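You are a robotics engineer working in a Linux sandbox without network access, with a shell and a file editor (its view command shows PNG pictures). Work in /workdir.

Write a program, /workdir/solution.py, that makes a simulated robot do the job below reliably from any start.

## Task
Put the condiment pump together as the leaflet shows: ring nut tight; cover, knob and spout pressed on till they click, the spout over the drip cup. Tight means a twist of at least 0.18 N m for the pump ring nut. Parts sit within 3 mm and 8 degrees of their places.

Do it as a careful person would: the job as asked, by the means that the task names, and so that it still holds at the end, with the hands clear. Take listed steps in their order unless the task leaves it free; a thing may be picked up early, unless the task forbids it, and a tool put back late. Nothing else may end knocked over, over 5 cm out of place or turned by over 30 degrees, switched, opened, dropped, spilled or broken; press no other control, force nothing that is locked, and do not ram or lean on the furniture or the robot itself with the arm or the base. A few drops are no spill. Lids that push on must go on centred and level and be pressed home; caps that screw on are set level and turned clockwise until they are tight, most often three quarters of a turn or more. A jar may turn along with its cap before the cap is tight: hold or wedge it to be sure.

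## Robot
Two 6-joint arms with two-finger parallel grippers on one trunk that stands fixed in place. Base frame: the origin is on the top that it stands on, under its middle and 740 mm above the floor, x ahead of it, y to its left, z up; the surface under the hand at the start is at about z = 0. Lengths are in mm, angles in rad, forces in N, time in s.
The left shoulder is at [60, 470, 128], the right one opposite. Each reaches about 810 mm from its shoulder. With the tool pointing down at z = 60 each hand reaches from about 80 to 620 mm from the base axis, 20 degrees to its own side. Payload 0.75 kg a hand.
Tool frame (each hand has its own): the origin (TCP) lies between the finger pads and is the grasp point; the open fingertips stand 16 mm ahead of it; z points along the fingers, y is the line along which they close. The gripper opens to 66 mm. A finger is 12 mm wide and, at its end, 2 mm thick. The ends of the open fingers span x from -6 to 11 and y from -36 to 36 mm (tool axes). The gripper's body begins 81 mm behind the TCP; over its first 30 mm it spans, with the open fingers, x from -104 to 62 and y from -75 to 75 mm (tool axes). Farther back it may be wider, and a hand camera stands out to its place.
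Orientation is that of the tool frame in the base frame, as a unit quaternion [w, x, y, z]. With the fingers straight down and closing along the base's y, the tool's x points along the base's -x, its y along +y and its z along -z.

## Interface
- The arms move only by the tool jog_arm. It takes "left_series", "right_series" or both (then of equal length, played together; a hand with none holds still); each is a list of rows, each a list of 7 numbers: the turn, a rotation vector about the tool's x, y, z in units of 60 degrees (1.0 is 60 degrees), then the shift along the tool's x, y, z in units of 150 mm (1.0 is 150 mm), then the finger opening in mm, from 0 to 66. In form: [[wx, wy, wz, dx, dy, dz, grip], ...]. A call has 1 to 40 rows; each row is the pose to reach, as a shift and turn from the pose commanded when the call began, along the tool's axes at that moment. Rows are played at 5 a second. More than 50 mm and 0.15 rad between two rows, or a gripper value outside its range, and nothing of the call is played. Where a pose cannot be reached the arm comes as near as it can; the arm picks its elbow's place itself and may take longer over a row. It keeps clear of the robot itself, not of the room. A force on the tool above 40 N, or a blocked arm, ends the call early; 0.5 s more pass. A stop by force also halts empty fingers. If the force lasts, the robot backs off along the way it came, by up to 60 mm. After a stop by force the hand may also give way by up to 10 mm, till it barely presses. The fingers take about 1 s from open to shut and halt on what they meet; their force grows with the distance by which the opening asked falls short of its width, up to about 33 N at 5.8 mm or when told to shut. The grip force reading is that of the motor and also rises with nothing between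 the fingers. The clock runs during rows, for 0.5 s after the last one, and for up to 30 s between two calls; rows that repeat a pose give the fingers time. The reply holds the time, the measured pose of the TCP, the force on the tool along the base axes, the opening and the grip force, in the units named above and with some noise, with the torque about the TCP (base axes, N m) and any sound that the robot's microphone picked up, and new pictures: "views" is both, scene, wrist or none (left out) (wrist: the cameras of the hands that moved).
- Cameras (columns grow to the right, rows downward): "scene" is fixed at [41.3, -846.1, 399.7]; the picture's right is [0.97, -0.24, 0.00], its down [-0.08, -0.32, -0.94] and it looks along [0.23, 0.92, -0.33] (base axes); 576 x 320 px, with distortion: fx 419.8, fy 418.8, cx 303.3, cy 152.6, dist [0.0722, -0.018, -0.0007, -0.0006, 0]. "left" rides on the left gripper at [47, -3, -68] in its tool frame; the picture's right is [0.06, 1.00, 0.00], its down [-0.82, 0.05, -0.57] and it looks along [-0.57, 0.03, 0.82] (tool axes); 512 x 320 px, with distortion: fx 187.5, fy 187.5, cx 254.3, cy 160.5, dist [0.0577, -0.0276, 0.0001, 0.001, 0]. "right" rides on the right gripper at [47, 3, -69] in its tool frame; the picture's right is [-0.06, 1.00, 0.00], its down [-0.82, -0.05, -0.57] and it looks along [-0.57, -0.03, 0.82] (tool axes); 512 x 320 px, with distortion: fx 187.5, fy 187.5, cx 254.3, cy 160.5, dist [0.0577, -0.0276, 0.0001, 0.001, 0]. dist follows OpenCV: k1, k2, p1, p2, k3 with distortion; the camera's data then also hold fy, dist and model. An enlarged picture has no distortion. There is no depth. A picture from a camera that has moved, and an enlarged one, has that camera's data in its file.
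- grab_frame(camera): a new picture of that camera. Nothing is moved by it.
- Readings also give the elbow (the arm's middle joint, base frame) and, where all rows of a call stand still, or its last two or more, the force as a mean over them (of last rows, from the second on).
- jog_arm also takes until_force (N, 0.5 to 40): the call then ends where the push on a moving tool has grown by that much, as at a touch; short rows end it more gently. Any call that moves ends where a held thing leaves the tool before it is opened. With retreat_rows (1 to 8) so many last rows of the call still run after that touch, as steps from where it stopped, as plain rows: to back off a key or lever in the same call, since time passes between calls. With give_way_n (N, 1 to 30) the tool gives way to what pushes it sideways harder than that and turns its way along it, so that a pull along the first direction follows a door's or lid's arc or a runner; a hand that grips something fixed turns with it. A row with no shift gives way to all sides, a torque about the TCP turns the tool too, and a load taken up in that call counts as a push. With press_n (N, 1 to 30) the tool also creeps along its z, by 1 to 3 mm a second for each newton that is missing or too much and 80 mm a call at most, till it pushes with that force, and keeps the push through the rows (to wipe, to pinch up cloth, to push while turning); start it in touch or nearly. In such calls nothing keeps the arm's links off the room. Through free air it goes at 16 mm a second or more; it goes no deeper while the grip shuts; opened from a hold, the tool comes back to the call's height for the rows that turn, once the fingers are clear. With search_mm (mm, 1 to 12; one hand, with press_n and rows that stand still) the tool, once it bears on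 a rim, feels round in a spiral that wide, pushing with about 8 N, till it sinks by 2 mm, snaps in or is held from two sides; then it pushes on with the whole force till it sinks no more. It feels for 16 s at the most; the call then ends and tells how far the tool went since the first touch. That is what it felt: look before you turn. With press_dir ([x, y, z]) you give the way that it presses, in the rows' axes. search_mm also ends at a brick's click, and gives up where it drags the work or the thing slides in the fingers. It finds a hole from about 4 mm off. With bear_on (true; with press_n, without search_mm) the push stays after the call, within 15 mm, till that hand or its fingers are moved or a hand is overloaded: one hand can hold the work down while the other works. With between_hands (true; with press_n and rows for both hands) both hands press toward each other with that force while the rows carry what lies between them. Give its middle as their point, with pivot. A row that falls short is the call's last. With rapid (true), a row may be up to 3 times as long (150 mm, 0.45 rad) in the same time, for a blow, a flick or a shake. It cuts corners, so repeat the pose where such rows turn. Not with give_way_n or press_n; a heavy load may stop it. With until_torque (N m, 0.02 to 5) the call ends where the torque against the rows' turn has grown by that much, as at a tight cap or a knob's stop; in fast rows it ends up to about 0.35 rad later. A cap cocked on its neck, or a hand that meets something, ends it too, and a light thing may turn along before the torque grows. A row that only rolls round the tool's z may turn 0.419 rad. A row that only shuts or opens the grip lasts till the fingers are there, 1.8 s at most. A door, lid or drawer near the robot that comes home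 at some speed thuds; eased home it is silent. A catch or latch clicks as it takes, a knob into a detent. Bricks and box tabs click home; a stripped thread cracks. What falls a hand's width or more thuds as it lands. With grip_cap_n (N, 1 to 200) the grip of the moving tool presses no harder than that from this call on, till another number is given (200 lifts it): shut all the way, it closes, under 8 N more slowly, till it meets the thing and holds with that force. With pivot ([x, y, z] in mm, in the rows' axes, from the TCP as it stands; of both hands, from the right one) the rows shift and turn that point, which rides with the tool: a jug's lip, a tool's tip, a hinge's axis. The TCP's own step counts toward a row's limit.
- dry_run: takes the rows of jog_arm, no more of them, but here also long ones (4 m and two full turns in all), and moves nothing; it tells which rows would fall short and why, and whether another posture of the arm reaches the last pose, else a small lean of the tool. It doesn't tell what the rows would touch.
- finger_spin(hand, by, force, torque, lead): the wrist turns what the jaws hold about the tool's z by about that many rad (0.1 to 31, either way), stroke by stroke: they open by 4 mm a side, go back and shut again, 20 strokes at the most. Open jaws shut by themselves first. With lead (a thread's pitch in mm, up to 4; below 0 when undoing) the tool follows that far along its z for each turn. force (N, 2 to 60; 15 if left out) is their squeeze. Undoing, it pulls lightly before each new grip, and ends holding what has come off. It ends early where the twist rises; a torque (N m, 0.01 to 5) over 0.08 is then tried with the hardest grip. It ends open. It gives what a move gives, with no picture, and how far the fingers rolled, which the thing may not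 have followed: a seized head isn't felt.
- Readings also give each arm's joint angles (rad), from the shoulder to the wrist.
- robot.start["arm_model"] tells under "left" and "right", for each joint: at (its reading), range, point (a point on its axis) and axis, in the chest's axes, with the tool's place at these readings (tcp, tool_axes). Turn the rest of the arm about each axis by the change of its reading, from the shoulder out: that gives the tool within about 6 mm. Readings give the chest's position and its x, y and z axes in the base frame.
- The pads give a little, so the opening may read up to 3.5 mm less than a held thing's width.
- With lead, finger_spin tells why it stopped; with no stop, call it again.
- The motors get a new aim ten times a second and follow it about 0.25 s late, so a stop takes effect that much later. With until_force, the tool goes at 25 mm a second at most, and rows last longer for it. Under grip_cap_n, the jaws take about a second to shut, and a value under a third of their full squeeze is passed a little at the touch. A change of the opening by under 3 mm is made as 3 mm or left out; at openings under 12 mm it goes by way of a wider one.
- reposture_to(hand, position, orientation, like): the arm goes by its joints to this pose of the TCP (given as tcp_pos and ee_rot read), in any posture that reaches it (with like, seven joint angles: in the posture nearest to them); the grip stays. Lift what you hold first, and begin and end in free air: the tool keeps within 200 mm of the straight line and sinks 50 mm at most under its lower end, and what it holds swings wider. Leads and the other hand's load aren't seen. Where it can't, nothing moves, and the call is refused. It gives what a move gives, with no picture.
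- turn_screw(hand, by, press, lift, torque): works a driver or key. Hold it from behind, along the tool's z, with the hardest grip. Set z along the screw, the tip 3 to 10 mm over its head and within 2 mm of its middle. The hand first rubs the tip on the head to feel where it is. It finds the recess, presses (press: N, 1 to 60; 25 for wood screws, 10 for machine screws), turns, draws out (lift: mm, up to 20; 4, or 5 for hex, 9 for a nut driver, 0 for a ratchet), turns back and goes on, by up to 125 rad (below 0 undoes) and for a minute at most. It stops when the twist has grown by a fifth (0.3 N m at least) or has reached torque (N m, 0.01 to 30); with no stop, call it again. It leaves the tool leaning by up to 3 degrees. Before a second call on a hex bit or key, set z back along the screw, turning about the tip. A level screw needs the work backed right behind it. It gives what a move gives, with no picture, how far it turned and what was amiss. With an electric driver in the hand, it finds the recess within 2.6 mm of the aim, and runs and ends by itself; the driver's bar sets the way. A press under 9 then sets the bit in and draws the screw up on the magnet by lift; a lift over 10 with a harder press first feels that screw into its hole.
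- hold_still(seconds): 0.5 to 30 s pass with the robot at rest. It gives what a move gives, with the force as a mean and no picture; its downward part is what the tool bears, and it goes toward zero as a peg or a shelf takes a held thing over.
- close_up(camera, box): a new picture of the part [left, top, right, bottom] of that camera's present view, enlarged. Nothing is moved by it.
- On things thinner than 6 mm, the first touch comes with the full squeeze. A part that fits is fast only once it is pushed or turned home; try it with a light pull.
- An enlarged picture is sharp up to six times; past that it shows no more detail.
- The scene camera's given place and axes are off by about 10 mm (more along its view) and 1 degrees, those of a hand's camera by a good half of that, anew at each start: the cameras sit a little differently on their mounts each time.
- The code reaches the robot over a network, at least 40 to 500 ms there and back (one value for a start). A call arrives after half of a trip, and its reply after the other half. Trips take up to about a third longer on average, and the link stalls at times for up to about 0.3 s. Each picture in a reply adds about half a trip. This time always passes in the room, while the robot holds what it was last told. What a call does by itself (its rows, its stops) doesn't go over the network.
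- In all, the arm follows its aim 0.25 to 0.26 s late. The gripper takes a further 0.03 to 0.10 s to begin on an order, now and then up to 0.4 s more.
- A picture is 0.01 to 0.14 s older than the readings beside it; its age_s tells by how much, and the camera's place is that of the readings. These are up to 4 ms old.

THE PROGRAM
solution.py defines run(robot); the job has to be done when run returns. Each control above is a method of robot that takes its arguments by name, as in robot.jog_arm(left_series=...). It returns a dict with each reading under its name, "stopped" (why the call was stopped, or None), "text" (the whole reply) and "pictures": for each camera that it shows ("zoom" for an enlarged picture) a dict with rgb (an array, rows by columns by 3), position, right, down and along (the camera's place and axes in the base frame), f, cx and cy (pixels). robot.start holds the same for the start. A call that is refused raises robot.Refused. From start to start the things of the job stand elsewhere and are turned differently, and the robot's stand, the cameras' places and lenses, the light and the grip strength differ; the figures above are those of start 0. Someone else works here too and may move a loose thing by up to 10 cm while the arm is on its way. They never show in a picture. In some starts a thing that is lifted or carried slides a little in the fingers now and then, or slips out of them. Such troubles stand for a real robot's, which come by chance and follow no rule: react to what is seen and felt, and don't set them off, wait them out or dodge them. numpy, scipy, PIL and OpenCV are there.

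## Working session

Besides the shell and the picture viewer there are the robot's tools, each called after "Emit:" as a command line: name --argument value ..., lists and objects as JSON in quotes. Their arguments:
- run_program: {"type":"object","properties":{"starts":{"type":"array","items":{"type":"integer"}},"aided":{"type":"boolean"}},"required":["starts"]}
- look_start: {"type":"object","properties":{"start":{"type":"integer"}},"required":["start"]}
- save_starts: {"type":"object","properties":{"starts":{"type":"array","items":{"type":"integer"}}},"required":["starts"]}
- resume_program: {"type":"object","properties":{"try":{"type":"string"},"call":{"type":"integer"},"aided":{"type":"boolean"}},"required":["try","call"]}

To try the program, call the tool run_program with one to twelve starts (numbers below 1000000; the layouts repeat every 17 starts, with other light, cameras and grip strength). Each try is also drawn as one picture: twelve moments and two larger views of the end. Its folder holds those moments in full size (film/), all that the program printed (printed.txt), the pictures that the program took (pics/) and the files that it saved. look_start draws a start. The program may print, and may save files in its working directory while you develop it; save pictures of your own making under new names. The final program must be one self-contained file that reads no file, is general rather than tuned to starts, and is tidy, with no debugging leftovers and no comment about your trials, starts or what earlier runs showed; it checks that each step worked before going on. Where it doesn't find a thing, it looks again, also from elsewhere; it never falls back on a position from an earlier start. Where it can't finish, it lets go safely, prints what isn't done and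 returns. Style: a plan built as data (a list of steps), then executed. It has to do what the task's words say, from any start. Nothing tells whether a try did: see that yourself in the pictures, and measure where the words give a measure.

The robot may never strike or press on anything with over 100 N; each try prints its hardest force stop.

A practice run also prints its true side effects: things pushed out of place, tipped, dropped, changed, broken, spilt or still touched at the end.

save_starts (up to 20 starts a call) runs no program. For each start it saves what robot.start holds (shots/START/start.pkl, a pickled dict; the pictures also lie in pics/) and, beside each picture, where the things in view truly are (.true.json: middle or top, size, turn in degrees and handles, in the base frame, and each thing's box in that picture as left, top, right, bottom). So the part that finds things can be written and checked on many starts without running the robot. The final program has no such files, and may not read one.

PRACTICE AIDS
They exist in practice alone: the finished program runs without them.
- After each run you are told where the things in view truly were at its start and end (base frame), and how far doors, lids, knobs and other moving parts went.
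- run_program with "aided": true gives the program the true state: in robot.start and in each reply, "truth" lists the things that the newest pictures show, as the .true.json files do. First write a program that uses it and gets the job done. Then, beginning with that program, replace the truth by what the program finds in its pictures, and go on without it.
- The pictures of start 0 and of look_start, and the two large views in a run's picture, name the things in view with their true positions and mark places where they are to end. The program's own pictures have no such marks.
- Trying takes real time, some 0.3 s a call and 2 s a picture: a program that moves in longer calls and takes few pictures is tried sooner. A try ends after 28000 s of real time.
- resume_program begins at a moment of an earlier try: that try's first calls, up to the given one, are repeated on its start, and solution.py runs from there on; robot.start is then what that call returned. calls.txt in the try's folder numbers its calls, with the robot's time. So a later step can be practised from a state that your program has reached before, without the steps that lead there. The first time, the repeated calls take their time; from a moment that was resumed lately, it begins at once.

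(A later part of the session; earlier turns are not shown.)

```bash
cd /workdir; ls; wc -l src/*.py; cat resume.txt; cat src/x8.py
```

```text
ba.py
ba2.py
base0.py
build.py
ed.py
fake.py
fing.py
fit.py
fr.py
kin.py
lay.py
lg.sh
lib.py
log.txt
mont.py
off.py
on.py
ov
pics
probe3.pkl
rect.py
rect2.py
resume.txt
runs
shots
solution.py
src
src_bak1
st.py
start0
t1.py
t10.py
t2.py
t3.py
t4.py
t5.py
t6.py
t7.py
t8.py
t9.py
tp.py
tp2.py
tq.py
v
vis0.py
   132 src/dev.py
   323 src/p1_shapes.py
   189 src/p2_vision.py
   357 src/p3_belief.py
   238 src/p4_bench.py
   274 src/p5_search.py
   344 src/p6_grasp.py
   231 src/p7_fit.py
   168 src/p8_finish.py
    29 src/x1.py
    33 src/x2.py
    17 src/x3.py
    34 src/x4.py
    26 src/x5.py
    29 src/x6.py
    32 src/x7.py
    18 src/x8.py
    18 src/x9.py
  2492 total
038_start17 survey
@guarded
def run(robot):
    import re
    b,tag=load(robot); arm=b.arms[0]; ball=b.things['ball']; revisit(b,ball); out=[]
    arm.grip(22); save(b,'probe')
    u=unit((arm.origin-ball.pose)[:3,3]*(1,1,0)); az=heading(-u); obs=b.obstacles(ball)
    for h in (7,10):
      for tilt in range(-50,-5,5):
        row=''
        for dy in range(-60,61,10):
            tool=pose(ball.pose[:3,3])@Grip(14,h,(1,0,13.5)).grasp(tilt,az/DEG+dy)
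            qs=[solve_joints(inv(arm.shoulder.pose)@pose(u*s)@tool)-arm.linkage.offsets for s in range(-50,25,3)]
            qs=[q-arm.linkage.sag*weight_torques(q) for q in qs]
            above=np.r_[qs[0][0],-1.4,1.6,qs[0][3:]]; path=[*steps_along(arm.joints,above,0.3,6),above]
            t=robot.dry_run(**arm.series(path+qs))['text']; m=re.search(r'row (\d+)',t)
            k=int(m[1])-len(path)-2 if m else 25
            row+=f'{-50+3*k:4d}/{b.hand_room(tool,22,obs):<4.0f}'
        note(h,tilt,row)
```

Emit:
resume_program --try "038_start17" --call 131 --aided true

```text
start 17: the program ran to its end; ended at 304 s after 240 calls; force stops 0; side effects: none; picture: runs/039_start17/film.png
truly, at the start (base frame, mm): pump jar middle [285.0, 31.0, 56.0], turned -115.0 degrees; pump barrel middle [390.0, 241.0, 62.0], turned -124.0 degrees; pump spring middle [372.0, 428.0, 32.0], turned 151.0 degrees; pump plunger middle [382.0, -220.0, 49.0], turned 90.0 degrees; portion collar middle [315.0, -286.0, 12.0], turned 153.0 degrees; drip cup middle [414.0, -305.0, 19.0], turned 70.0 degrees; pump cover middle [249.0, 284.0, 20.0], turned -107.0 degrees; pump ring nut middle [204.0, -225.0, 17.0], turned 57.0 degrees; pump knob middle [237.0, -356.0, 18.0], turned -2.0 degrees; pump spout middle [344.0, -369.0, 30.0], turned -110.0 degrees; condiment pump leaflet middle [597.0, 10.0, 133.0], turned -90.0 degrees; green drying tray middle [327.0, -295.0, 8.0], turned -90.0 degrees; blue drying tray middle [327.0, 315.0, 15.0], turned -90.0 degrees
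truly, at the end (base frame, mm): pump jar middle [285.0, 31.0, 56.0], turned -115.0 degrees; pump barrel middle [390.0, 241.0, 62.0], turned -124.0 degrees; valve ball middle [146.0, 372.0, 7.0], turned 72.0 degrees; pump spring middle [372.0, 428.0, 32.0], turned 151.0 degrees; pump plunger middle [382.0, -220.0, 49.0], turned 90.0 degrees; portion collar middle [315.0, -286.0, 12.0], turned 153.0 degrees; drip cup middle [414.0, -305.0, 19.0], turned 70.0 degrees; pump cover middle [249.0, 284.0, 20.0], turned -107.0 degrees; pump ring nut middle [204.0, -225.0, 17.0], turned 57.0 degrees; pump knob middle [237.0, -356.0, 18.0], turned -2.0 degrees; pump spout middle [344.0, -369.0, 30.0], turned -110.0 degrees; blue drying tray middle [327.0, 315.0, 15.0], turned -90.0 degrees; green drying tray middle [327.0, -295.0, 8.0], turned -90.0 degrees
end 371 108
```

```bash
cd /workdir; cat runs/039_start17/log.txt | tail -22; cat src/p1_shapes.py
```

```text
[136]   match 3 l ball q 0.80 n 40 tw [-0.12 -0.02 -0.08  0.    0.   -0.  ] chi 0.27 t 0.05
[136]   match 4 l blue tray q 0.52 n 22 tw [-0.26 -0.05 -0.11 -0.01  0.01  0.07] chi 0.58 t 0.04
[137] grip l 22.00 -> 21.80 0.10
[137] SAVED probe 137
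[150] 7 -50  -59/-18  -32/-18   25/-22   25/-22   25/-22   25/-24   25/-31   25/-30   25/-33   25/-24   19/-24   13/-27    7/-25 
[163] 7 -45  -56/-6   -20/-6    25/-12   25/-12   25/-16   25/-15   25/-28   25/-27   25/-29   25/-16   16/-15   10/-17    4/-18 
[176] 7 -40  -56/-0    -8/-1    25/-4    25/-3    25/-7    25/-8    25/-20   25/-20   25/-21   19/-13   13/-9     7/-8     1/-9  
[189] 7 -35  -38/-1     7/-1    25/-3    25/-3    25/-3    25/-8    25/-12   25/-13   19/-12   16/-11   10/-2     4/-1    -2/-1  
[202] 7 -30  -17/-1    13/-1    19/-2    25/-3    25/-2    25/-4    25/-4    25/-4    19/-3    13/-3     7/-1     1/1     -5/-0  
[215] 7 -25   -2/-1     7/-1    16/-2    25/-3    25/-2    25/-2    25/-2    19/-2    13/-2     7/-1     1/0     -5/2     -8/1   
[228] 7 -20   -5/-1     1/-1     7/-2    16/-2    19/-2    25/-2    19/-2    16/-1    10/-1     4/-0    -2/1     -8/2    -11/1   
[241] 7 -15  -11/-1    -5/-1     1/-2    10/-2    13/-2    16/-2    13/-2    10/-1     4/-0    -2/1     -8/2    -11/2    -14/-0  
[254] 7 -10  -14/-2   -11/-2    -5/-1     1/-2     7/-2    10/-2     7/-2     4/-1    -2/0     -8/2    -14/3    -17/1    -17/-2  
[267] 10 -50  -59/-15  -32/-15   25/-19   25/-19   25/-20   25/-22   25/-30   25/-31   25/-33   25/-22   16/-22   13/-25    7/-24 
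[280] 10 -45  -56/-3   -20/-3    25/-10   25/-10   25/-14   25/-13   25/-28   25/-27   25/-27   19/-14   16/-13   10/-15    4/-16 
[293] 10 -40  -56/1     -8/-0    25/-2    25/-2    25/-5    25/-8    25/-18   25/-19   25/-19   16/-13   13/-7     7/-6     1/-7  
[306] 10 -35  -38/0      7/-0    19/-1    25/-2    25/-2    25/-6    25/-10   25/-10   19/-10   16/-10   10/1      4/2     -2/1   
[319] 10 -30  -17/-0    13/0     19/-1    25/-1    25/-2    25/-2    25/-1    25/-1    19/-1    13/-1     7/2      1/2     -5/2   
[332] 10 -25   -2/-0     7/0     16/-1    25/-1    25/-1    25/-1    25/-1    19/-0    13/1      7/1      1/3     -5/2     -8/2   
[345] 10 -20   -5/-1     1/-0     7/-1    16/-1    19/-1    25/-1    19/-1    16/-0     7/1      4/2     -2/3     -8/2    -11/1   
[358] 10 -15  -11/-1    -5/-0     1/-0    10/-1    13/-1    16/-0    13/-0    10/0      4/1     -2/3     -8/4    -11/1    -14/-0  
[371] 10 -10  -14/-1   -11/-1    -5/-0     1/-1     7/-1    10/-0     7/-0     4/0     -2/0     -8/3    -14/4    -17/1    -17/-2  
"""Assemble the condiment pump with two arms.

The hand cameras match outline models of the parts to the edges in their pictures. One Kalman
filter turns these matches into the places of the parts and the errors of the arms. PLAN, at the
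end of the file, lists the leaflet's steps; each is carried out, checked and, if need be, repeated.

Lengths are in mm and angles in rad. A pose is a 4 x 4 matrix, a twist is a shift and a turn.
"""
from contextlib import suppress
from dataclasses import dataclass, replace
from functools import cache, cached_property, partial
from itertools import islice, product

import cv2
import numpy as np
from numpy.linalg import inv, norm
from scipy.spatial import ConvexHull, cKDTree
from scipy.spatial.transform import Rotation

DEG = np.pi / 180
X, Y, Z = np.eye(3)
EXACT = np.zeros((6, 6))


class Trouble(Exception):
    """A step did not go as it should."""


class FellShort(Trouble):
    """The robot did not take an arm all the way, to keep it clear of itself."""


# ---------------------------------------------------------------- geometry

def pose(shift=(0, 0, 0), turn=(0, 0, 0)):
    result = np.eye(4)
    result[:3, :3] = cv2.Rodrigues(np.asarray(turn, float))[0]
    result[:3, 3] = shift
    return result


def turned(axis, angle):
    return pose(turn=axis * angle)


def twisted(twist):
    return pose(twist[:3], twist[3:])


def twist_of(frame):
    return np.r_[frame[:3, 3], Rotation.from_matrix(frame[:3, :3]).as_rotvec()]


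def moved(frame, points):
    return np.asarray(points) @ frame[:3, :3].T + frame[:3, 3]


def raised(frame, height):
    return pose(Z * height) @ frame


def backed(tool, distance):
    return tool @ pose(-Z * distance)


def unit(vectors):
    return vectors / np.maximum(norm(vectors, axis=-1, keepdims=True), 1e-9)


def wrapped(angle):
    return (angle + np.pi) % (2 * np.pi) - np.pi


def heading(vector):
    return np.arctan2(vector[1], vector[0])


def angle_between(a, b):
    return np.arccos(np.clip(unit(a) @ unit(b), -1, 1))


def adjoint(frame):
    """Matrix that takes a twist in the frame's own axes to the outer axes."""
    rotation = frame[:3, :3]
    result = np.kron(np.eye(2), rotation)
    result[:3, 3:] = np.cross(frame[:3, 3], rotation.T).T
    return result


def spread(shift, height, tilt, yaw):
    """Covariance of a pose, from its standard deviations in mm and degrees."""
    return np.diag(np.square([shift, shift, height, tilt * DEG, tilt * DEG, yaw * DEG]))


def steps_along(start, end, step, least=2, most=40):
    count = int(np.clip(norm(np.subtract(end, start)) / step, least, most))
    return start + (np.arange(count)[:, None] + 0.5) / count * np.subtract(end, start)


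def circle(radius, height, count):
    angles = np.linspace(0, 2 * np.pi, count, endpoint=False)
    ring = np.c_[np.cos(angles), np.sin(angles), np.zeros(count)]
    return ring * radius + Z * height, np.cross(Z, ring)


def stacked(pairs):
    pairs = list(pairs) + [(np.zeros((0, 3)),) * 2]
    return tuple(np.vstack(column) for column in zip(*pairs))


# ---------------------------------------------------------------- solids

class Solid:
    """A piece of a thing: its edges as seen from an eye, its inside and its surface points."""

    def edges(self, eye, step):
        raise NotImplementedError

    def inside(self, points):
        return np.zeros(points.shape[:-1], bool)

    def surface(self):
        return stacked(self.edges(eye * 1000, 4) for eye in (X, Y, Z))[0]


class Lathe(Solid):
    """A turned piece, given by its profile of (radius, height); blunt corners show no edge."""
    GRID = 8

    def __init__(self, profile, at=(0, 0), blunt=()):
        self.profile = np.array(profile, float)
        self.at = np.r_[at, 0.0]
        self.blunt = blunt
        cells = np.round(self.profile * self.GRID + (0, 4)).astype(np.int32)
        filled = cv2.fillPoly(np.zeros(cells.max(0)[::-1] + 4, np.uint8), [cells], 1)
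        self.filled = cv2.erode(filled, np.ones((5, 5), np.uint8)) > 0

    def inside(self, points):
        local = (points - self.at) * self.GRID
        rows = np.clip(local[..., 2] + 4.5, 0, self.filled.shape[0] - 1)
        columns = np.minimum(np.hypot(local[..., 0], local[..., 1]) + 0.5, self.filled.shape[1] - 1)
        return self.filled[rows.astype(int), columns.astype(int)]

    def edges(self, eye, step):
        eye = eye - self.at
        found = [circle(r, z, int(np.clip(2 * np.pi * r / step, 10, 110)))
                 for i, (r, z) in enumerate(self.profile) if r > 0 and i not in self.blunt]
        for (r0, z0), (r1, z1) in zip(self.profile, self.profile[1:]):
            if z1 - z0 < 3 or r0 == 0:
                continue
            cosine = (r0 + (r1 - r0) * (eye[2] - z0) / (z1 - z0)) / max(norm(eye[:2]), 1e-6)
            for side in (1, -1) if abs(cosine) < 0.95 else ():
                angle = heading(eye) + side * np.arccos(cosine)
                out = np.array([np.cos(angle), np.sin(angle), 0])
                found.append(line(r0 * out + z0 * Z, r1 * out + z1 * Z, step))
        points, tangents = stacked(found)
        return points + self.at, tangents

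    def surface(self):
        rings = np.vstack([self.profile] + [steps_along(a, b, 5, 0) for a, b in zip(self.profile, self.profile[1:])])
        return np.vstack([circle(r, z, int(1.5 * r) + 1)[0] for r, z in rings]) + self.at


def line(start, end, step):
    points = steps_along(start, end, step)
    return points, np.tile(unit(np.subtract(end, start)), (len(points), 1))


class Lines(Solid):
    def __init__(self, segments):
        self.segments = np.array(segments, float)

    def edges(self, eye, step):
        return stacked(line(start, end, step) for start, end in self.segments)


class Plate(Lines):
    """A flat rectangle with round corners, or only the rim of one."""
    CORNER = 15

    def __init__(self, size, heights, at=(0, 0), rim=np.inf):
        self.half, self.top, self.rim = np.array(size) / 2, heights[-1], rim
        self.at = np.r_[at, 0.0]
        (x, y), corner = self.half, self.CORNER
        sides = [[(corner - x, y), (x - corner, y)], [(x, corner - y), (x, y - corner)]]
        super().__init__([[np.r_[np.multiply(end, sign), z] + self.at for end in side]
                          for side in sides for sign in (1, -1) for z in heights])

    def inside(self, points):
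        local = points - self.at
        depth = self.CORNER - norm(np.maximum(np.abs(local[..., :2]) - self.half + self.CORNER, 0), axis=-1)
        return (depth > 0.3) & (depth < self.rim) & (local[..., 2] < self.top - 0.2) & (local[..., 2] > -1)

    def surface(self):
        x, y = np.meshgrid(*[np.r_[np.arange(-half, 0, 3), np.arange(half, 0, -3)] for half in self.half])
        points = np.c_[x.ravel(), y.ravel(), np.full(x.size, self.top + 1)]
        return points[(self.half - np.abs(points[:, :2])).min(1) < self.rim] + self.at


class Arch(Solid):
    """A pipe that rises, runs along x and points down again."""

    def __init__(self, radius, start, top, reach, end, bend):
        self.radius, self.low, self.bend = radius, max(start, end), bend
        self.corner = np.array([reach / 2 - bend, top - bend])
        angles = np.linspace(0, np.pi / 2, 8)
        rising = [(bend - bend * np.cos(a), 0, top - bend + bend * np.sin(a)) for a in angles]
        self.path = np.array([(0, 0, start)] + rising + [(reach - x, 0, z) for x, _, z in rising[::-1]]
                             + [(reach, 0, end)])
        self.run = np.r_[0, np.cumsum(norm(np.diff(self.path, axis=0), axis=1))]

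    def inside(self, points):
        u = np.abs(points[..., 0] - self.path[-1, 0] / 2) - self.corner[0]
        v = points[..., 2] - self.corner[1]
        off = np.hypot(np.maximum(u, 0), np.maximum(v, 0)) + np.minimum(np.maximum(u, v), 0) - self.bend
        return (np.hypot(off, points[..., 1]) < self.radius - 0.3) & (points[..., 2] > self.low + 0.2)

    def edges(self, eye, step):
        along = np.linspace(0, self.run[-1], int(np.clip(self.run[-1] / step, 12, 120)))
        middle = np.column_stack([np.interp(along, self.run, column) for column in self.path.T])
        tangents = unit(np.gradient(middle, axis=0))
        across = unit(np.cross(tangents, eye - middle)) * self.radius
        mouth, round_mouth = circle(self.radius, 0, int(np.clip(30 / step, 8, 30)))
        return stacked([(middle + across, tangents), (middle - across, tangents), (mouth + self.path[-1], round_mouth)])


class Sphere(Solid):
    def __init__(self, radius):
        self.radius = radius

    def edges(self, eye, step):
        sight = eye - Z * self.radius
        sine = self.radius / norm(sight)
        points, tangents = circle(self.radius * np.sqrt(1 - sine ** 2), self.radius * sine, 40)
        facing = Rotation.align_vectors(unit(sight), Z)[0]
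        return facing.apply(points) + Z * self.radius, facing.apply(tangents)


class Block:
    """A convex piece of the hand."""

    def __init__(self, corners):
        self.corners = np.array(corners, float)
        self.planes = np.unique(ConvexHull(self.corners).equations.round(4), axis=0)

    def distance(self, points):
        return (points @ self.planes[:, :3].T + self.planes[:, 3]).max(-1)

    def hides(self, eye, points, margin):
        start = self.planes[:, :3] @ eye + self.planes[:, 3] - margin
        slope = (points - eye) @ self.planes[:, :3].T + 1e-9
        crossing = -start / slope
        enter = np.where(slope < 0, crossing, 0).max(1, initial=0)
        return enter < np.where(slope > 0, crossing, 1).min(1, initial=1)


def box(xs, ys, zs):
    return [(x, y, z) for x in xs for y in ys for z in zs]


# ---------------------------------------------------------------- the hand and the things

WIDE_OPEN = 66.0
FINGER = (box((-2, 9), (0, 2), (16,)) + box((-21, 19), (1, 24), (-35,))
          + box((-32, 21), (1, 25), (-50,)) + box((-30, 12), (1, 25), (-81,)))
FINGERS = {side: Block(np.multiply(FINGER, (1, side, 1))) for side in (1, -1)}
FINGER_EDGES = np.array([[(8.3, 2.2, 14.5), (14.1, 14.8, -14.6)], [(7.2, 0, 15.4), (-0.3, -0.1, 15.1)],
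                         [(-1.9, 0, 14.3), (-12.4, 2.9, -14.8)]])
PALM = [Block(box((-40, 18), (-79, 79), (-119, -77))), Block(box((0, 66), (-22, 22), (-112, -75))),
        Block(box((-108, -20), (-38, 38), (-144, -77))), Block(box((-56, 26), (-50, 50), (-230, -110)))]


def hand_blocks(gap):
    """The hand's pieces, each with its shift in the tool's axes."""
    return [(block, Y * side * gap / 2) for side, block in FINGERS.items()] + [(block, 0 * Y) for block in PALM]


@cache
def hand_surface(gap=WIDE_OPEN, step=25):
    return np.vstack([steps_along(a, b, step, 1) + shift for block, shift in hand_blocks(gap)
                      for i, a in enumerate(block.corners[-8:]) for b in block.corners[:i + 1]])


def clearance(tool, gap, points):
    """Distance from a hand to the nearest of some points, up to 40 mm."""
    local = moved(inv(tool), points)
    return min(block.distance(local - shift).min(initial=40) for block, shift in hand_blocks(gap))


def peg(radius, top, at):
    return Lathe([(0, TRAY_FLOOR), (radius, TRAY_FLOOR), (radius, top), (0, top)], at)


def ring(inner, outer, foot, top, at=(0, 0)):
    return Lathe([(inner, foot), (outer, foot), (outer, top), (inner, top)], at)


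TRAY_FLOOR = 4
TRAY = Plate((329.5, 278.5), (1.5, 10.5), rim=4)
CUP_RING = (99.8, 0)
NIPPLE = (44, 0)

SOLIDS = {
    "blue tray": [TRAY, ring(15.7, 19.4, TRAY_FLOOR, 30, (55, 55)), ring(3.6, 7.4, TRAY_FLOOR, 18.2, (-100, 60)),
                  peg(6.4, 20.2, (-30, 60))],
    "green tray": [TRAY, ring(12.1, 15, TRAY_FLOOR, 16, (55, 74.7)), peg(4, 16, (45, -85))],
    "jar": [Lathe([(0, 12), (55, 12), (55, 112), (52.2, 112), (52.2, 14), (0, 14)], blunt=(4,)),
            ring(22.5, 25.5, 12, 18, CUP_RING), Plate((200, 130), (2.3, 11), (35, 0))],
    "cover": [Lathe([(49, 0), (51.5, 0), (51.5, 8), (58, 8), (58, 12.2), (18.9, 12.2), (18.9, 32.2), (15.8, 32.2),
                     (15.3, 30), (15.3, 8), (49, 8)], blunt=(8,)),
              Lathe([(0, 12), (5, 12.2), (5, 23.5), (3.8, 24.4), (0, 24.4)], NIPPLE)],
    "barrel": [Lathe([(0, 0), (13.5, 0), (14.4, 1), (14.4, 105), (18.5, 105), (18.5, 115), (12.1, 115),
                      (11, 112), (11, 5), (0, 5)], blunt=(1, 7, 8))],
    "ball": [Sphere(7)],
    "spring": [ring(8.05, 9.65, 1.5, 54.2)],
    "plunger": [Lathe([(0, 0), (10.25, 0), (10.25, 24), (9, 25), (6, 25), (6, 78.5), (4, 79), (4, 88.7),
                       (3.2, 90), (0, 90)], blunt=(3, 6, 7))],
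    "nut": [Lathe([(20, 0), (25.25, 0), (25.25, 25), (6.55, 25), (6.55, 21), (20, 21)], blunt=(4, 5))],
    "collar": [Lathe([(6.7, 0), (12.5, 0), (12.5, 16), (7.5, 16), (6.7, 14.5)], blunt=(4,))],
    "knob": [Lathe([(0, 0), (11, 0), (11, 12.5), (19.9, 12.5), (19.9, 23.6), (18, 26), (0, 27)], blunt=(5,))],
    "cup": [Lathe([(0, 0), (19.5, 0), (20.4, 1), (20.5, 30), (17.4, 30), (17.4, 3), (0, 3)], blunt=(1,))],
    "spout": [Lathe([(6.3, 0), (9.35, 0), (9.35, 27.5), (7.5, 29.3), (4.6, 29.3)]), Arch(4.6, 29.3, 52.7, 55.7, 30.5, 11.7)],
}
```

```bash
cd /workdir; cat src/p3_belief.py
```

```text
# ---------------------------------------------------------------- what is known, and how well

class Belief:
    """A Kalman filter over the small errors of all frames, six numbers to a slot."""
    SIZE = 6 * 26

    def __init__(self):
        self.covariance = np.zeros((self.SIZE, self.SIZE))
        self.frames = []
        self.slots = iter([slice(i, i + 6) for i in range(0, self.SIZE, 6)])

    def reset(self, slot, covariance, kept=0.0):
        """Forget what is known of a slot, but for the share that is kept."""
        self.covariance[slot] *= kept
        self.covariance[:, slot] *= kept
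        self.covariance[slot, slot] += (1 - kept ** 2) * covariance

    def update(self, slopes, information, pull):
        shared = self.covariance @ slopes.T
        gain = shared @ inv(np.eye(6) + information @ slopes @ shared)
        covariance = self.covariance - gain @ information @ shared.T
        self.covariance = (covariance + covariance.T) / 2
        for frame in self.frames:
            frame.correct(gain @ pull)


class Frame:
    """An uncertain pose, which rides on its parent frame or stands in the room."""

    def __init__(self, belief, parent=None, local=np.eye(4), covariance=EXACT):
        self.belief, self.slot = belief, next(belief.slots)
        belief.frames.append(self)
        self.put(parent, local, covariance)

    def put(self, parent, local, covariance):
        self.parent, self.local = parent, local
        self.belief.reset(self.slot, covariance)

    def loosen(self, covariance):
        self.belief.covariance[self.slot, self.slot] += covariance

    def correct(self, error):
        self.local = self.local @ twisted(error[self.slot])

    @property
    def pose(self):
        return self.parent.pose @ self.local if self.parent else self.local

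    @property
    def slopes(self):
        """How each error of the belief shifts and turns this frame, in the room's axes."""
        result = self.parent.slopes if self.parent else np.zeros((6, Belief.SIZE))
        result[:, self.slot] += adjoint(self.pose)
        return result

    def slopes_from(self, other):
        return adjoint(inv(self.pose)) @ (self.slopes - (other.slopes if other else 0))

    def doubt(self, other):
        """Covariance of this frame's pose relative to another, in its own axes."""
        slopes = self.slopes_from(other)
        return slopes @ self.belief.covariance @ slopes.T

    def observe(self, other, slope, change, deviation):
        """Learn that slope times this frame's error, relative to another frame, is about change."""
        weight = slope / deviation ** 2
        self.belief.update(self.slopes_from(other), np.outer(weight, slope), weight * change)

    def attach(self, parent, axes=np.eye(4)):
        """Ride on another parent from now on, if need be with other axes on the same body."""
        change = np.eye(Belief.SIZE)
        change[self.slot] = adjoint(inv(axes)) @ self.slopes_from(parent)
        self.belief.covariance = change @ self.belief.covariance @ change.T
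        self.parent, self.local = parent, inv(parent.pose) @ self.pose @ axes


# ---------------------------------------------------------------- the arms

LINKS = ((Z, 0), (Y, 305.85), (Y, 300.02), (X, 0), (Y, 0), (X, 199.8))
LIMITS = np.array([(-2.9, 2.9), (-3.0, -0.22), (0.3, 2.8), (-2.95, 2.95), (0.3, 2.12), (-2.95, 2.95)])
INWARD = 1.32
STIFFNESS = np.array([43, 265, 227, 10.4, 37, 10.4]) * 1000
PLAY = np.array([3, 3, 6, 2.5, 2.5, 2.2]) / 1000
PLAY_BY_LOAD = np.array([0, 1, 0, 0, 0, 0]) / 1000
DROOP = np.array([0, 1.9, 2.4, 0, 0, 0]) / 1000
SCATTER = np.array([1.8, 2, 3, 2.5, 3, 2.5]) / 1000
DOWN = turned(Y, np.pi)
SOUNDS = ("snap", "click", "pop", "thud")


def link_poses(joints):
    """Poses of the six joints and of the tool, from the shoulder."""
    frame, frames = np.eye(4), []
    for (axis, length), angle in zip(LINKS, joints):
        frames.append(frame @ turned(axis, angle))
        frame = frames[-1] @ pose(X * length)
    return frames + [frame @ turned(Y, np.pi / 2)]


def joint_twists(joints):
    frames = np.array(link_poses(joints)[:6])
    axes = np.einsum("ijk,ik->ij", frames[:, :3, :3], [axis for axis, _ in LINKS])
    return np.c_[np.cross(frames[:, :3, 3], axes), axes].T


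def weight_torques(joints):
    """Torques (N m) of the arm's own weight."""
    _, shoulder, elbow, wrist, _, _, tool = link_poses(joints)
    middles = [(shoulder + elbow)[:3, 3] / 2, (elbow + wrist)[:3, 3] / 2, moved(tool, (-10, 0, -110))]
    wrenches = np.c_[np.tile(-Z, (3, 1)), np.cross(middles, -Z)] * 0.0085
    return (wrenches @ joint_twists(joints) * (np.arange(6) <= np.c_[[1, 2, 5]])).sum(0)


def own_room(joints):
    """Room between a hand and the foot or upper part of its own arm, as the robot reckons it."""
    links = link_poses(joints)
    hand, elbow = moved(links[-1], hand_surface()[::2]), links[2][:3, 3]
    from_foot = np.hypot(np.maximum(np.hypot(hand[:, 0], hand[:, 1]) - 93, 0), np.maximum(hand[:, 2] + 71, 0))
    from_arm = norm(hand - np.clip(hand @ elbow / (elbow @ elbow), 0, 1)[:, None] * elbow, axis=1)
    return min(from_foot.min() - 24, from_arm.min() - 50)


def solve_joints(tool):
    """Joint angles for a tool pose that is given from the shoulder, elbow up."""
    upper, fore, hand = (length for _, length in LINKS if length)
    wrist = tool[:3, 3] - hand * tool[:3, 2]
    elbow = np.arccos(np.clip((wrist @ wrist - upper ** 2 - fore ** 2) / (2 * upper * fore), -1, 1))
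    shoulder = -np.arctan2(wrist[2], norm(wrist[:2])) - np.arctan2(fore * np.sin(elbow), upper + fore * np.cos(elbow))
    rest = turned(Y, -shoulder - elbow) @ turned(Z, -heading(wrist)) @ tool @ turned(Y, -np.pi / 2)
    return np.array([heading(wrist), shoulder, elbow, np.arctan2(rest[1, 0], -rest[2, 0]),
                     np.arccos(np.clip(rest[0, 0], -1, 1)), np.arctan2(rest[0, 1], rest[0, 2])])


class Linkage(Frame):
    """The end of an arm whose joints are off their readings, partly by a sag under its weight."""

    def __init__(self, belief, shoulder):
        self.slot, self.sag_slot = next(belief.slots), next(belief.slots)
        self.belief, self.parent = belief, shoulder
        self.offsets, self.sag = np.zeros(6), np.zeros(6)
        belief.frames.append(self)
        belief.reset(self.slot, np.diag(np.square([1.6, 0.8, 1.3, 2.2, 1.6, 1.8]) * DEG ** 2))
        belief.reset(self.sag_slot, np.diag(np.square([0.01, 0.06, 0.3, 0.5, 0.5, 0.5]) * DEG ** 2))
        self.set_joints(np.zeros(6))

    def set_joints(self, joints):
        self.joints, self.load = joints, weight_torques(joints)
        self.correct(np.zeros(Belief.SIZE))

    def correct(self, error):
        self.offsets = self.offsets + error[self.slot]
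        self.sag = self.sag + error[self.sag_slot]
        self.true_joints = self.joints + self.offsets + self.sag * self.load
        self.local = link_poses(self.true_joints)[-1]

    @property
    def slopes(self):
        result = self.parent.slopes
        twists = adjoint(self.parent.pose) @ joint_twists(self.true_joints)
        result[:, self.slot] += twists
        result[:, self.sag_slot] += twists * self.load
        return result


class Friction:
    """How far each joint's command leads its reading: by a bias, and by a play while it moves."""

    def __init__(self):
        self.estimates = np.tile([0.0, 1.0], (6, 1))
        self.covariances = np.tile(np.diag([0, 0.25]) ** 2, (6, 1, 1))

    def forget_bias(self):
        self.estimates[:, 0] = 0
        self.covariances[:, 0, 0] += 0.006 ** 2

    @staticmethod
    def slopes(joints, sides):
        return np.c_[np.ones(6), sides * (PLAY + PLAY_BY_LOAD * weight_torques(joints))]

    def lead(self, joints, sides=0):
        """The leads at a posture; sides tells which way each joint moves, if at all."""
        return (self.slopes(joints, sides) * self.estimates).sum(1)

    def learn(self, joints, sides, lead, travel):
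        self.covariances += np.diag([3e-4 + 0.01 * travel, 0.01]) ** 2
        slopes = self.slopes(joints, sides)
        shared = np.einsum("jab,jb->ja", self.covariances, slopes)
        gain = shared / ((slopes * shared).sum(1) + SCATTER ** 2)[:, None] * (sides != 0)[:, None]
        self.estimates += gain * np.clip(lead - self.lead(joints, sides), -0.02, 0.02)[:, None]
        self.covariances -= gain[:, :, None] * shared[:, None]


class Arm:
    """One arm with its hand and camera."""
    SLOP = spread(0.5, 0.5, 0.1, 0.1)

    def __init__(self, robot, belief, side):
        self.robot, self.side, start = robot, side, robot.start
        self.origin = pose(np.add(start["arm_model"][side]["point"][1], start["chest position"]))
        self.shoulder = Frame(belief, None, self.origin, spread(1, 1, 0.05, 0.05))
        self.linkage = Linkage(belief, self.shoulder)
        self.tool = Frame(belief, self.linkage, covariance=self.SLOP)
        self.mount = inv(self.reading(start)) @ camera_pose(start["pictures"][side])
        self.camera = Frame(belief, self.tool, self.mount, spread(4.5, 4.5, 0.5, 0.5))
        self.lens = Picture(start["pictures"][side])
        self.friction = Friction()
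        self.limits = LIMITS.copy()
        self.limits[0] = np.sort(np.array([-INWARD, LIMITS[0, 1]]) * np.sign(self.origin[1, 3]))
        self.other, self.held, self.hold, self.opening, self.sounds = None, None, None, WIDE_OPEN, []
        self.read(start)
        self.restart()

    def restart(self):
        """Take it that the robot's command is the measured pose, as at the start and after a stop."""
        self.commanded, self.wrench = self.joints + DROOP * self.linkage.load, np.zeros(6)
        self.friction.forget_bias()

    @property
    def joints(self):
        return self.linkage.joints

    def reading(self, reply):
        result = pose(reply[self.side + "_tcp_pos"])
        result[:3, :3] = Rotation.from_quat(np.roll(reply[self.side + "_ee_rot"], -1)).as_matrix()
        return result

    def feel(self, reading):
        """Take in the tool's pose as the motors read it; even an arm at rest creeps."""
        joints = solve_joints(inv(self.origin) @ reading)
        kept = 0.985 * np.exp(-norm(joints - self.joints) / 0.5)
        self.linkage.set_joints(joints)
        self.tool.local = twisted(kept * twist_of(self.tool.local))
        self.tool.belief.reset(self.tool.slot, self.SLOP, kept)

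    def read(self, reply):
        self.feel(self.reading(reply))
        self.gap, self.reply = reply[self.side + "_finger_gap"], reply

    def picture(self, data):
        self.feel(camera_pose(data) @ inv(self.mount))
        return Picture(data)

    def joints_for(self, tool):
        """The readings at which the tool truly has this pose, or None where it is out of reach."""
        joints = solve_joints(inv(self.shoulder.pose) @ tool @ inv(self.tool.local))
        if (joints < LIMITS[:, 0] - 0.1).any() or (joints > LIMITS[:, 1] + 0.1).any() or joints[2] < 0.2:
            return None
        joints = joints - self.linkage.offsets
        joints = joints - self.linkage.sag * weight_torques(joints)
        return joints if self.slack(joints) > 0 and own_room(joints) > -25 else None

    def slack(self, joints):
        """How far the nearest joint is from an end of its range."""
        return np.minimum(joints - self.limits[:, 0], self.limits[:, 1] - joints).min()

    def tool_at(self, joints):
        true_joints = joints + self.linkage.offsets + self.linkage.sag * weight_torques(joints)
        return self.shoulder.pose @ link_poses(true_joints)[-1] @ self.tool.local

    def lead(self, joints, sides=0):
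        """How far the command must lead a posture to overcome friction and put on the wrench."""
        return self.friction.lead(joints, sides) + self.wrench @ joint_twists(joints) / STIFFNESS

    def series(self, commands):
        """Joint commands as the argument of a call that plays them."""
        start, *poses = [link_poses(joints - DROOP * weight_torques(joints))[-1] for joints in [self.commanded, *commands]]
        twists = [twist_of(inv(start) @ later) for later in poses]
        return {self.side + "_series": [[*(twist[3:] / (60 * DEG)).tolist(), *(twist[:3] / 150).tolist(), self.opening]
                                        for twist in twists]}

    def may_reach(self, tool):
        """Whether the robot lets the hand come to a pose, with a little to spare; near its foot it is asked."""
        if own_room(self.joints_for(tool)) > 15:
            return True
        nearer = pose(3 * unit((self.origin - tool)[:3, 3] * (1, 1, 0))) @ tool
        postures = [self.joints_for(each) for each in (backed(nearer, 45), nearer, raised(nearer, 40))]
        if any(joints is None for joints in postures):
            return False
        above = np.r_[postures[0][0], -1.4, 1.6, postures[0][3:]]
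        path = [*steps_along(self.joints, above, 0.3, 6), above, *postures]
        return "short" not in self.robot.dry_run(**self.series(path))["text"]

    def command(self, commands):
        """Play joint commands, one to a row."""
        for first in range(0, len(commands), 22):
            batch = commands[first:first + 22]
            try:
                reply = self.robot.jog_arm(**self.series(batch))
            except self.robot.Refused as refusal:
                raise Trouble(f"the robot refused a move: {refusal}") from refusal
            self.commanded = batch[-1]
            self.read(reply)
            self.other.read(reply)
            self.sounds += [sound for line in reply["text"].splitlines() if "heard" in line
                            for sound in SOUNDS if sound in line]
            if reply["stopped"]:
                self.restart()
                raise Trouble(f"the {self.side} arm was stopped: {reply['stopped']}")
            if "out of reach" in reply["text"]:
                self.restart()
                raise FellShort(f"the {self.side} arm fell short")

    def follow(self, path, speed=30, free=True):
        """Lead the joints through the postures of a path, at so many mm a row.

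        Each joint's play is taken up before it is to move, and let out at the end so that it rests.
        """
        if path[-1] is None:
            raise Trouble(f"the {self.side} hand can't reach its aim")
        path = [joints for joints in path if joints is not None]
        commands, sides, start = [self.commanded], np.zeros(6), self.joints
        for here, goal in zip([start, *path], path):
            sides = np.where(np.abs(goal - here) > 6e-4, np.sign(goal - here), sides)
            if here is start:
                commands += eased(commands[-1], here + self.lead(here, 0.8 * sides), 20)
            commands += eased(commands[-1], goal + self.lead(goal, sides), speed)
        self.command(commands[1:] + commands[-1:] * 2 + [path[-1] + self.lead(path[-1])])
        if free:
            self.friction.learn(self.joints, sides, commands[-1] - self.joints, norm(self.joints - start))

    def line(self, tool, speed=10, free=True):
        """Move the tool straight to a pose."""
        start = self.tool.pose
        twist = twist_of(inv(start) @ tool)
        count = int(norm(twist[:3]) / 20 + norm(twist[3:]) / 0.15) + 1
        self.follow([self.joints_for(start @ twisted(twist * (i + 1) / count)) for i in range(count)], speed, free)

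    def push(self, force, point):
        """Bear on what the hand touches with a force at a point, both in the room's axes."""
        self.wrench = np.r_[force, np.cross(point - self.origin[:3, 3], force)]
        goal = self.joints + self.lead(self.joints, np.clip(self.wrench @ joint_twists(self.joints) / 500, -1, 1))
        self.command(eased(self.commanded, goal, 6) + [goal] * 2)

    def relax(self):
        self.push(0 * Z, 0 * Z)

    def grip(self, opening):
        self.opening = float(np.clip(opening, 0, WIDE_OPEN))
        self.command([self.commanded] * 3)

    def heard(self, *sounds):
        """Whether one of these sounds has come since it was last asked for."""
        before, self.sounds = self.sounds, [sound for sound in self.sounds if sound not in sounds]
        return before != self.sounds


def eased(start, goal, speed):
    """Joint commands from start to goal, gentle at both ends if there are many."""
    ends = link_poses(start)[-1], link_poses(goal)[-1]
    length = max(norm(ends[1][:3, 3] - ends[0][:3, 3]), np.abs(goal - start) @ (330, 330, 330, 220, 220, 220) * 0.8)
    count = int(length / speed) + 1
    shares = np.arange(1, count + 1) / count
    if count > 3:
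        shares = np.cumsum(np.r_[0.3, 0.7, np.ones(count - 2), 0.7, 0.3]) / count
    return [start + share * (goal - start) for share in shares]
```

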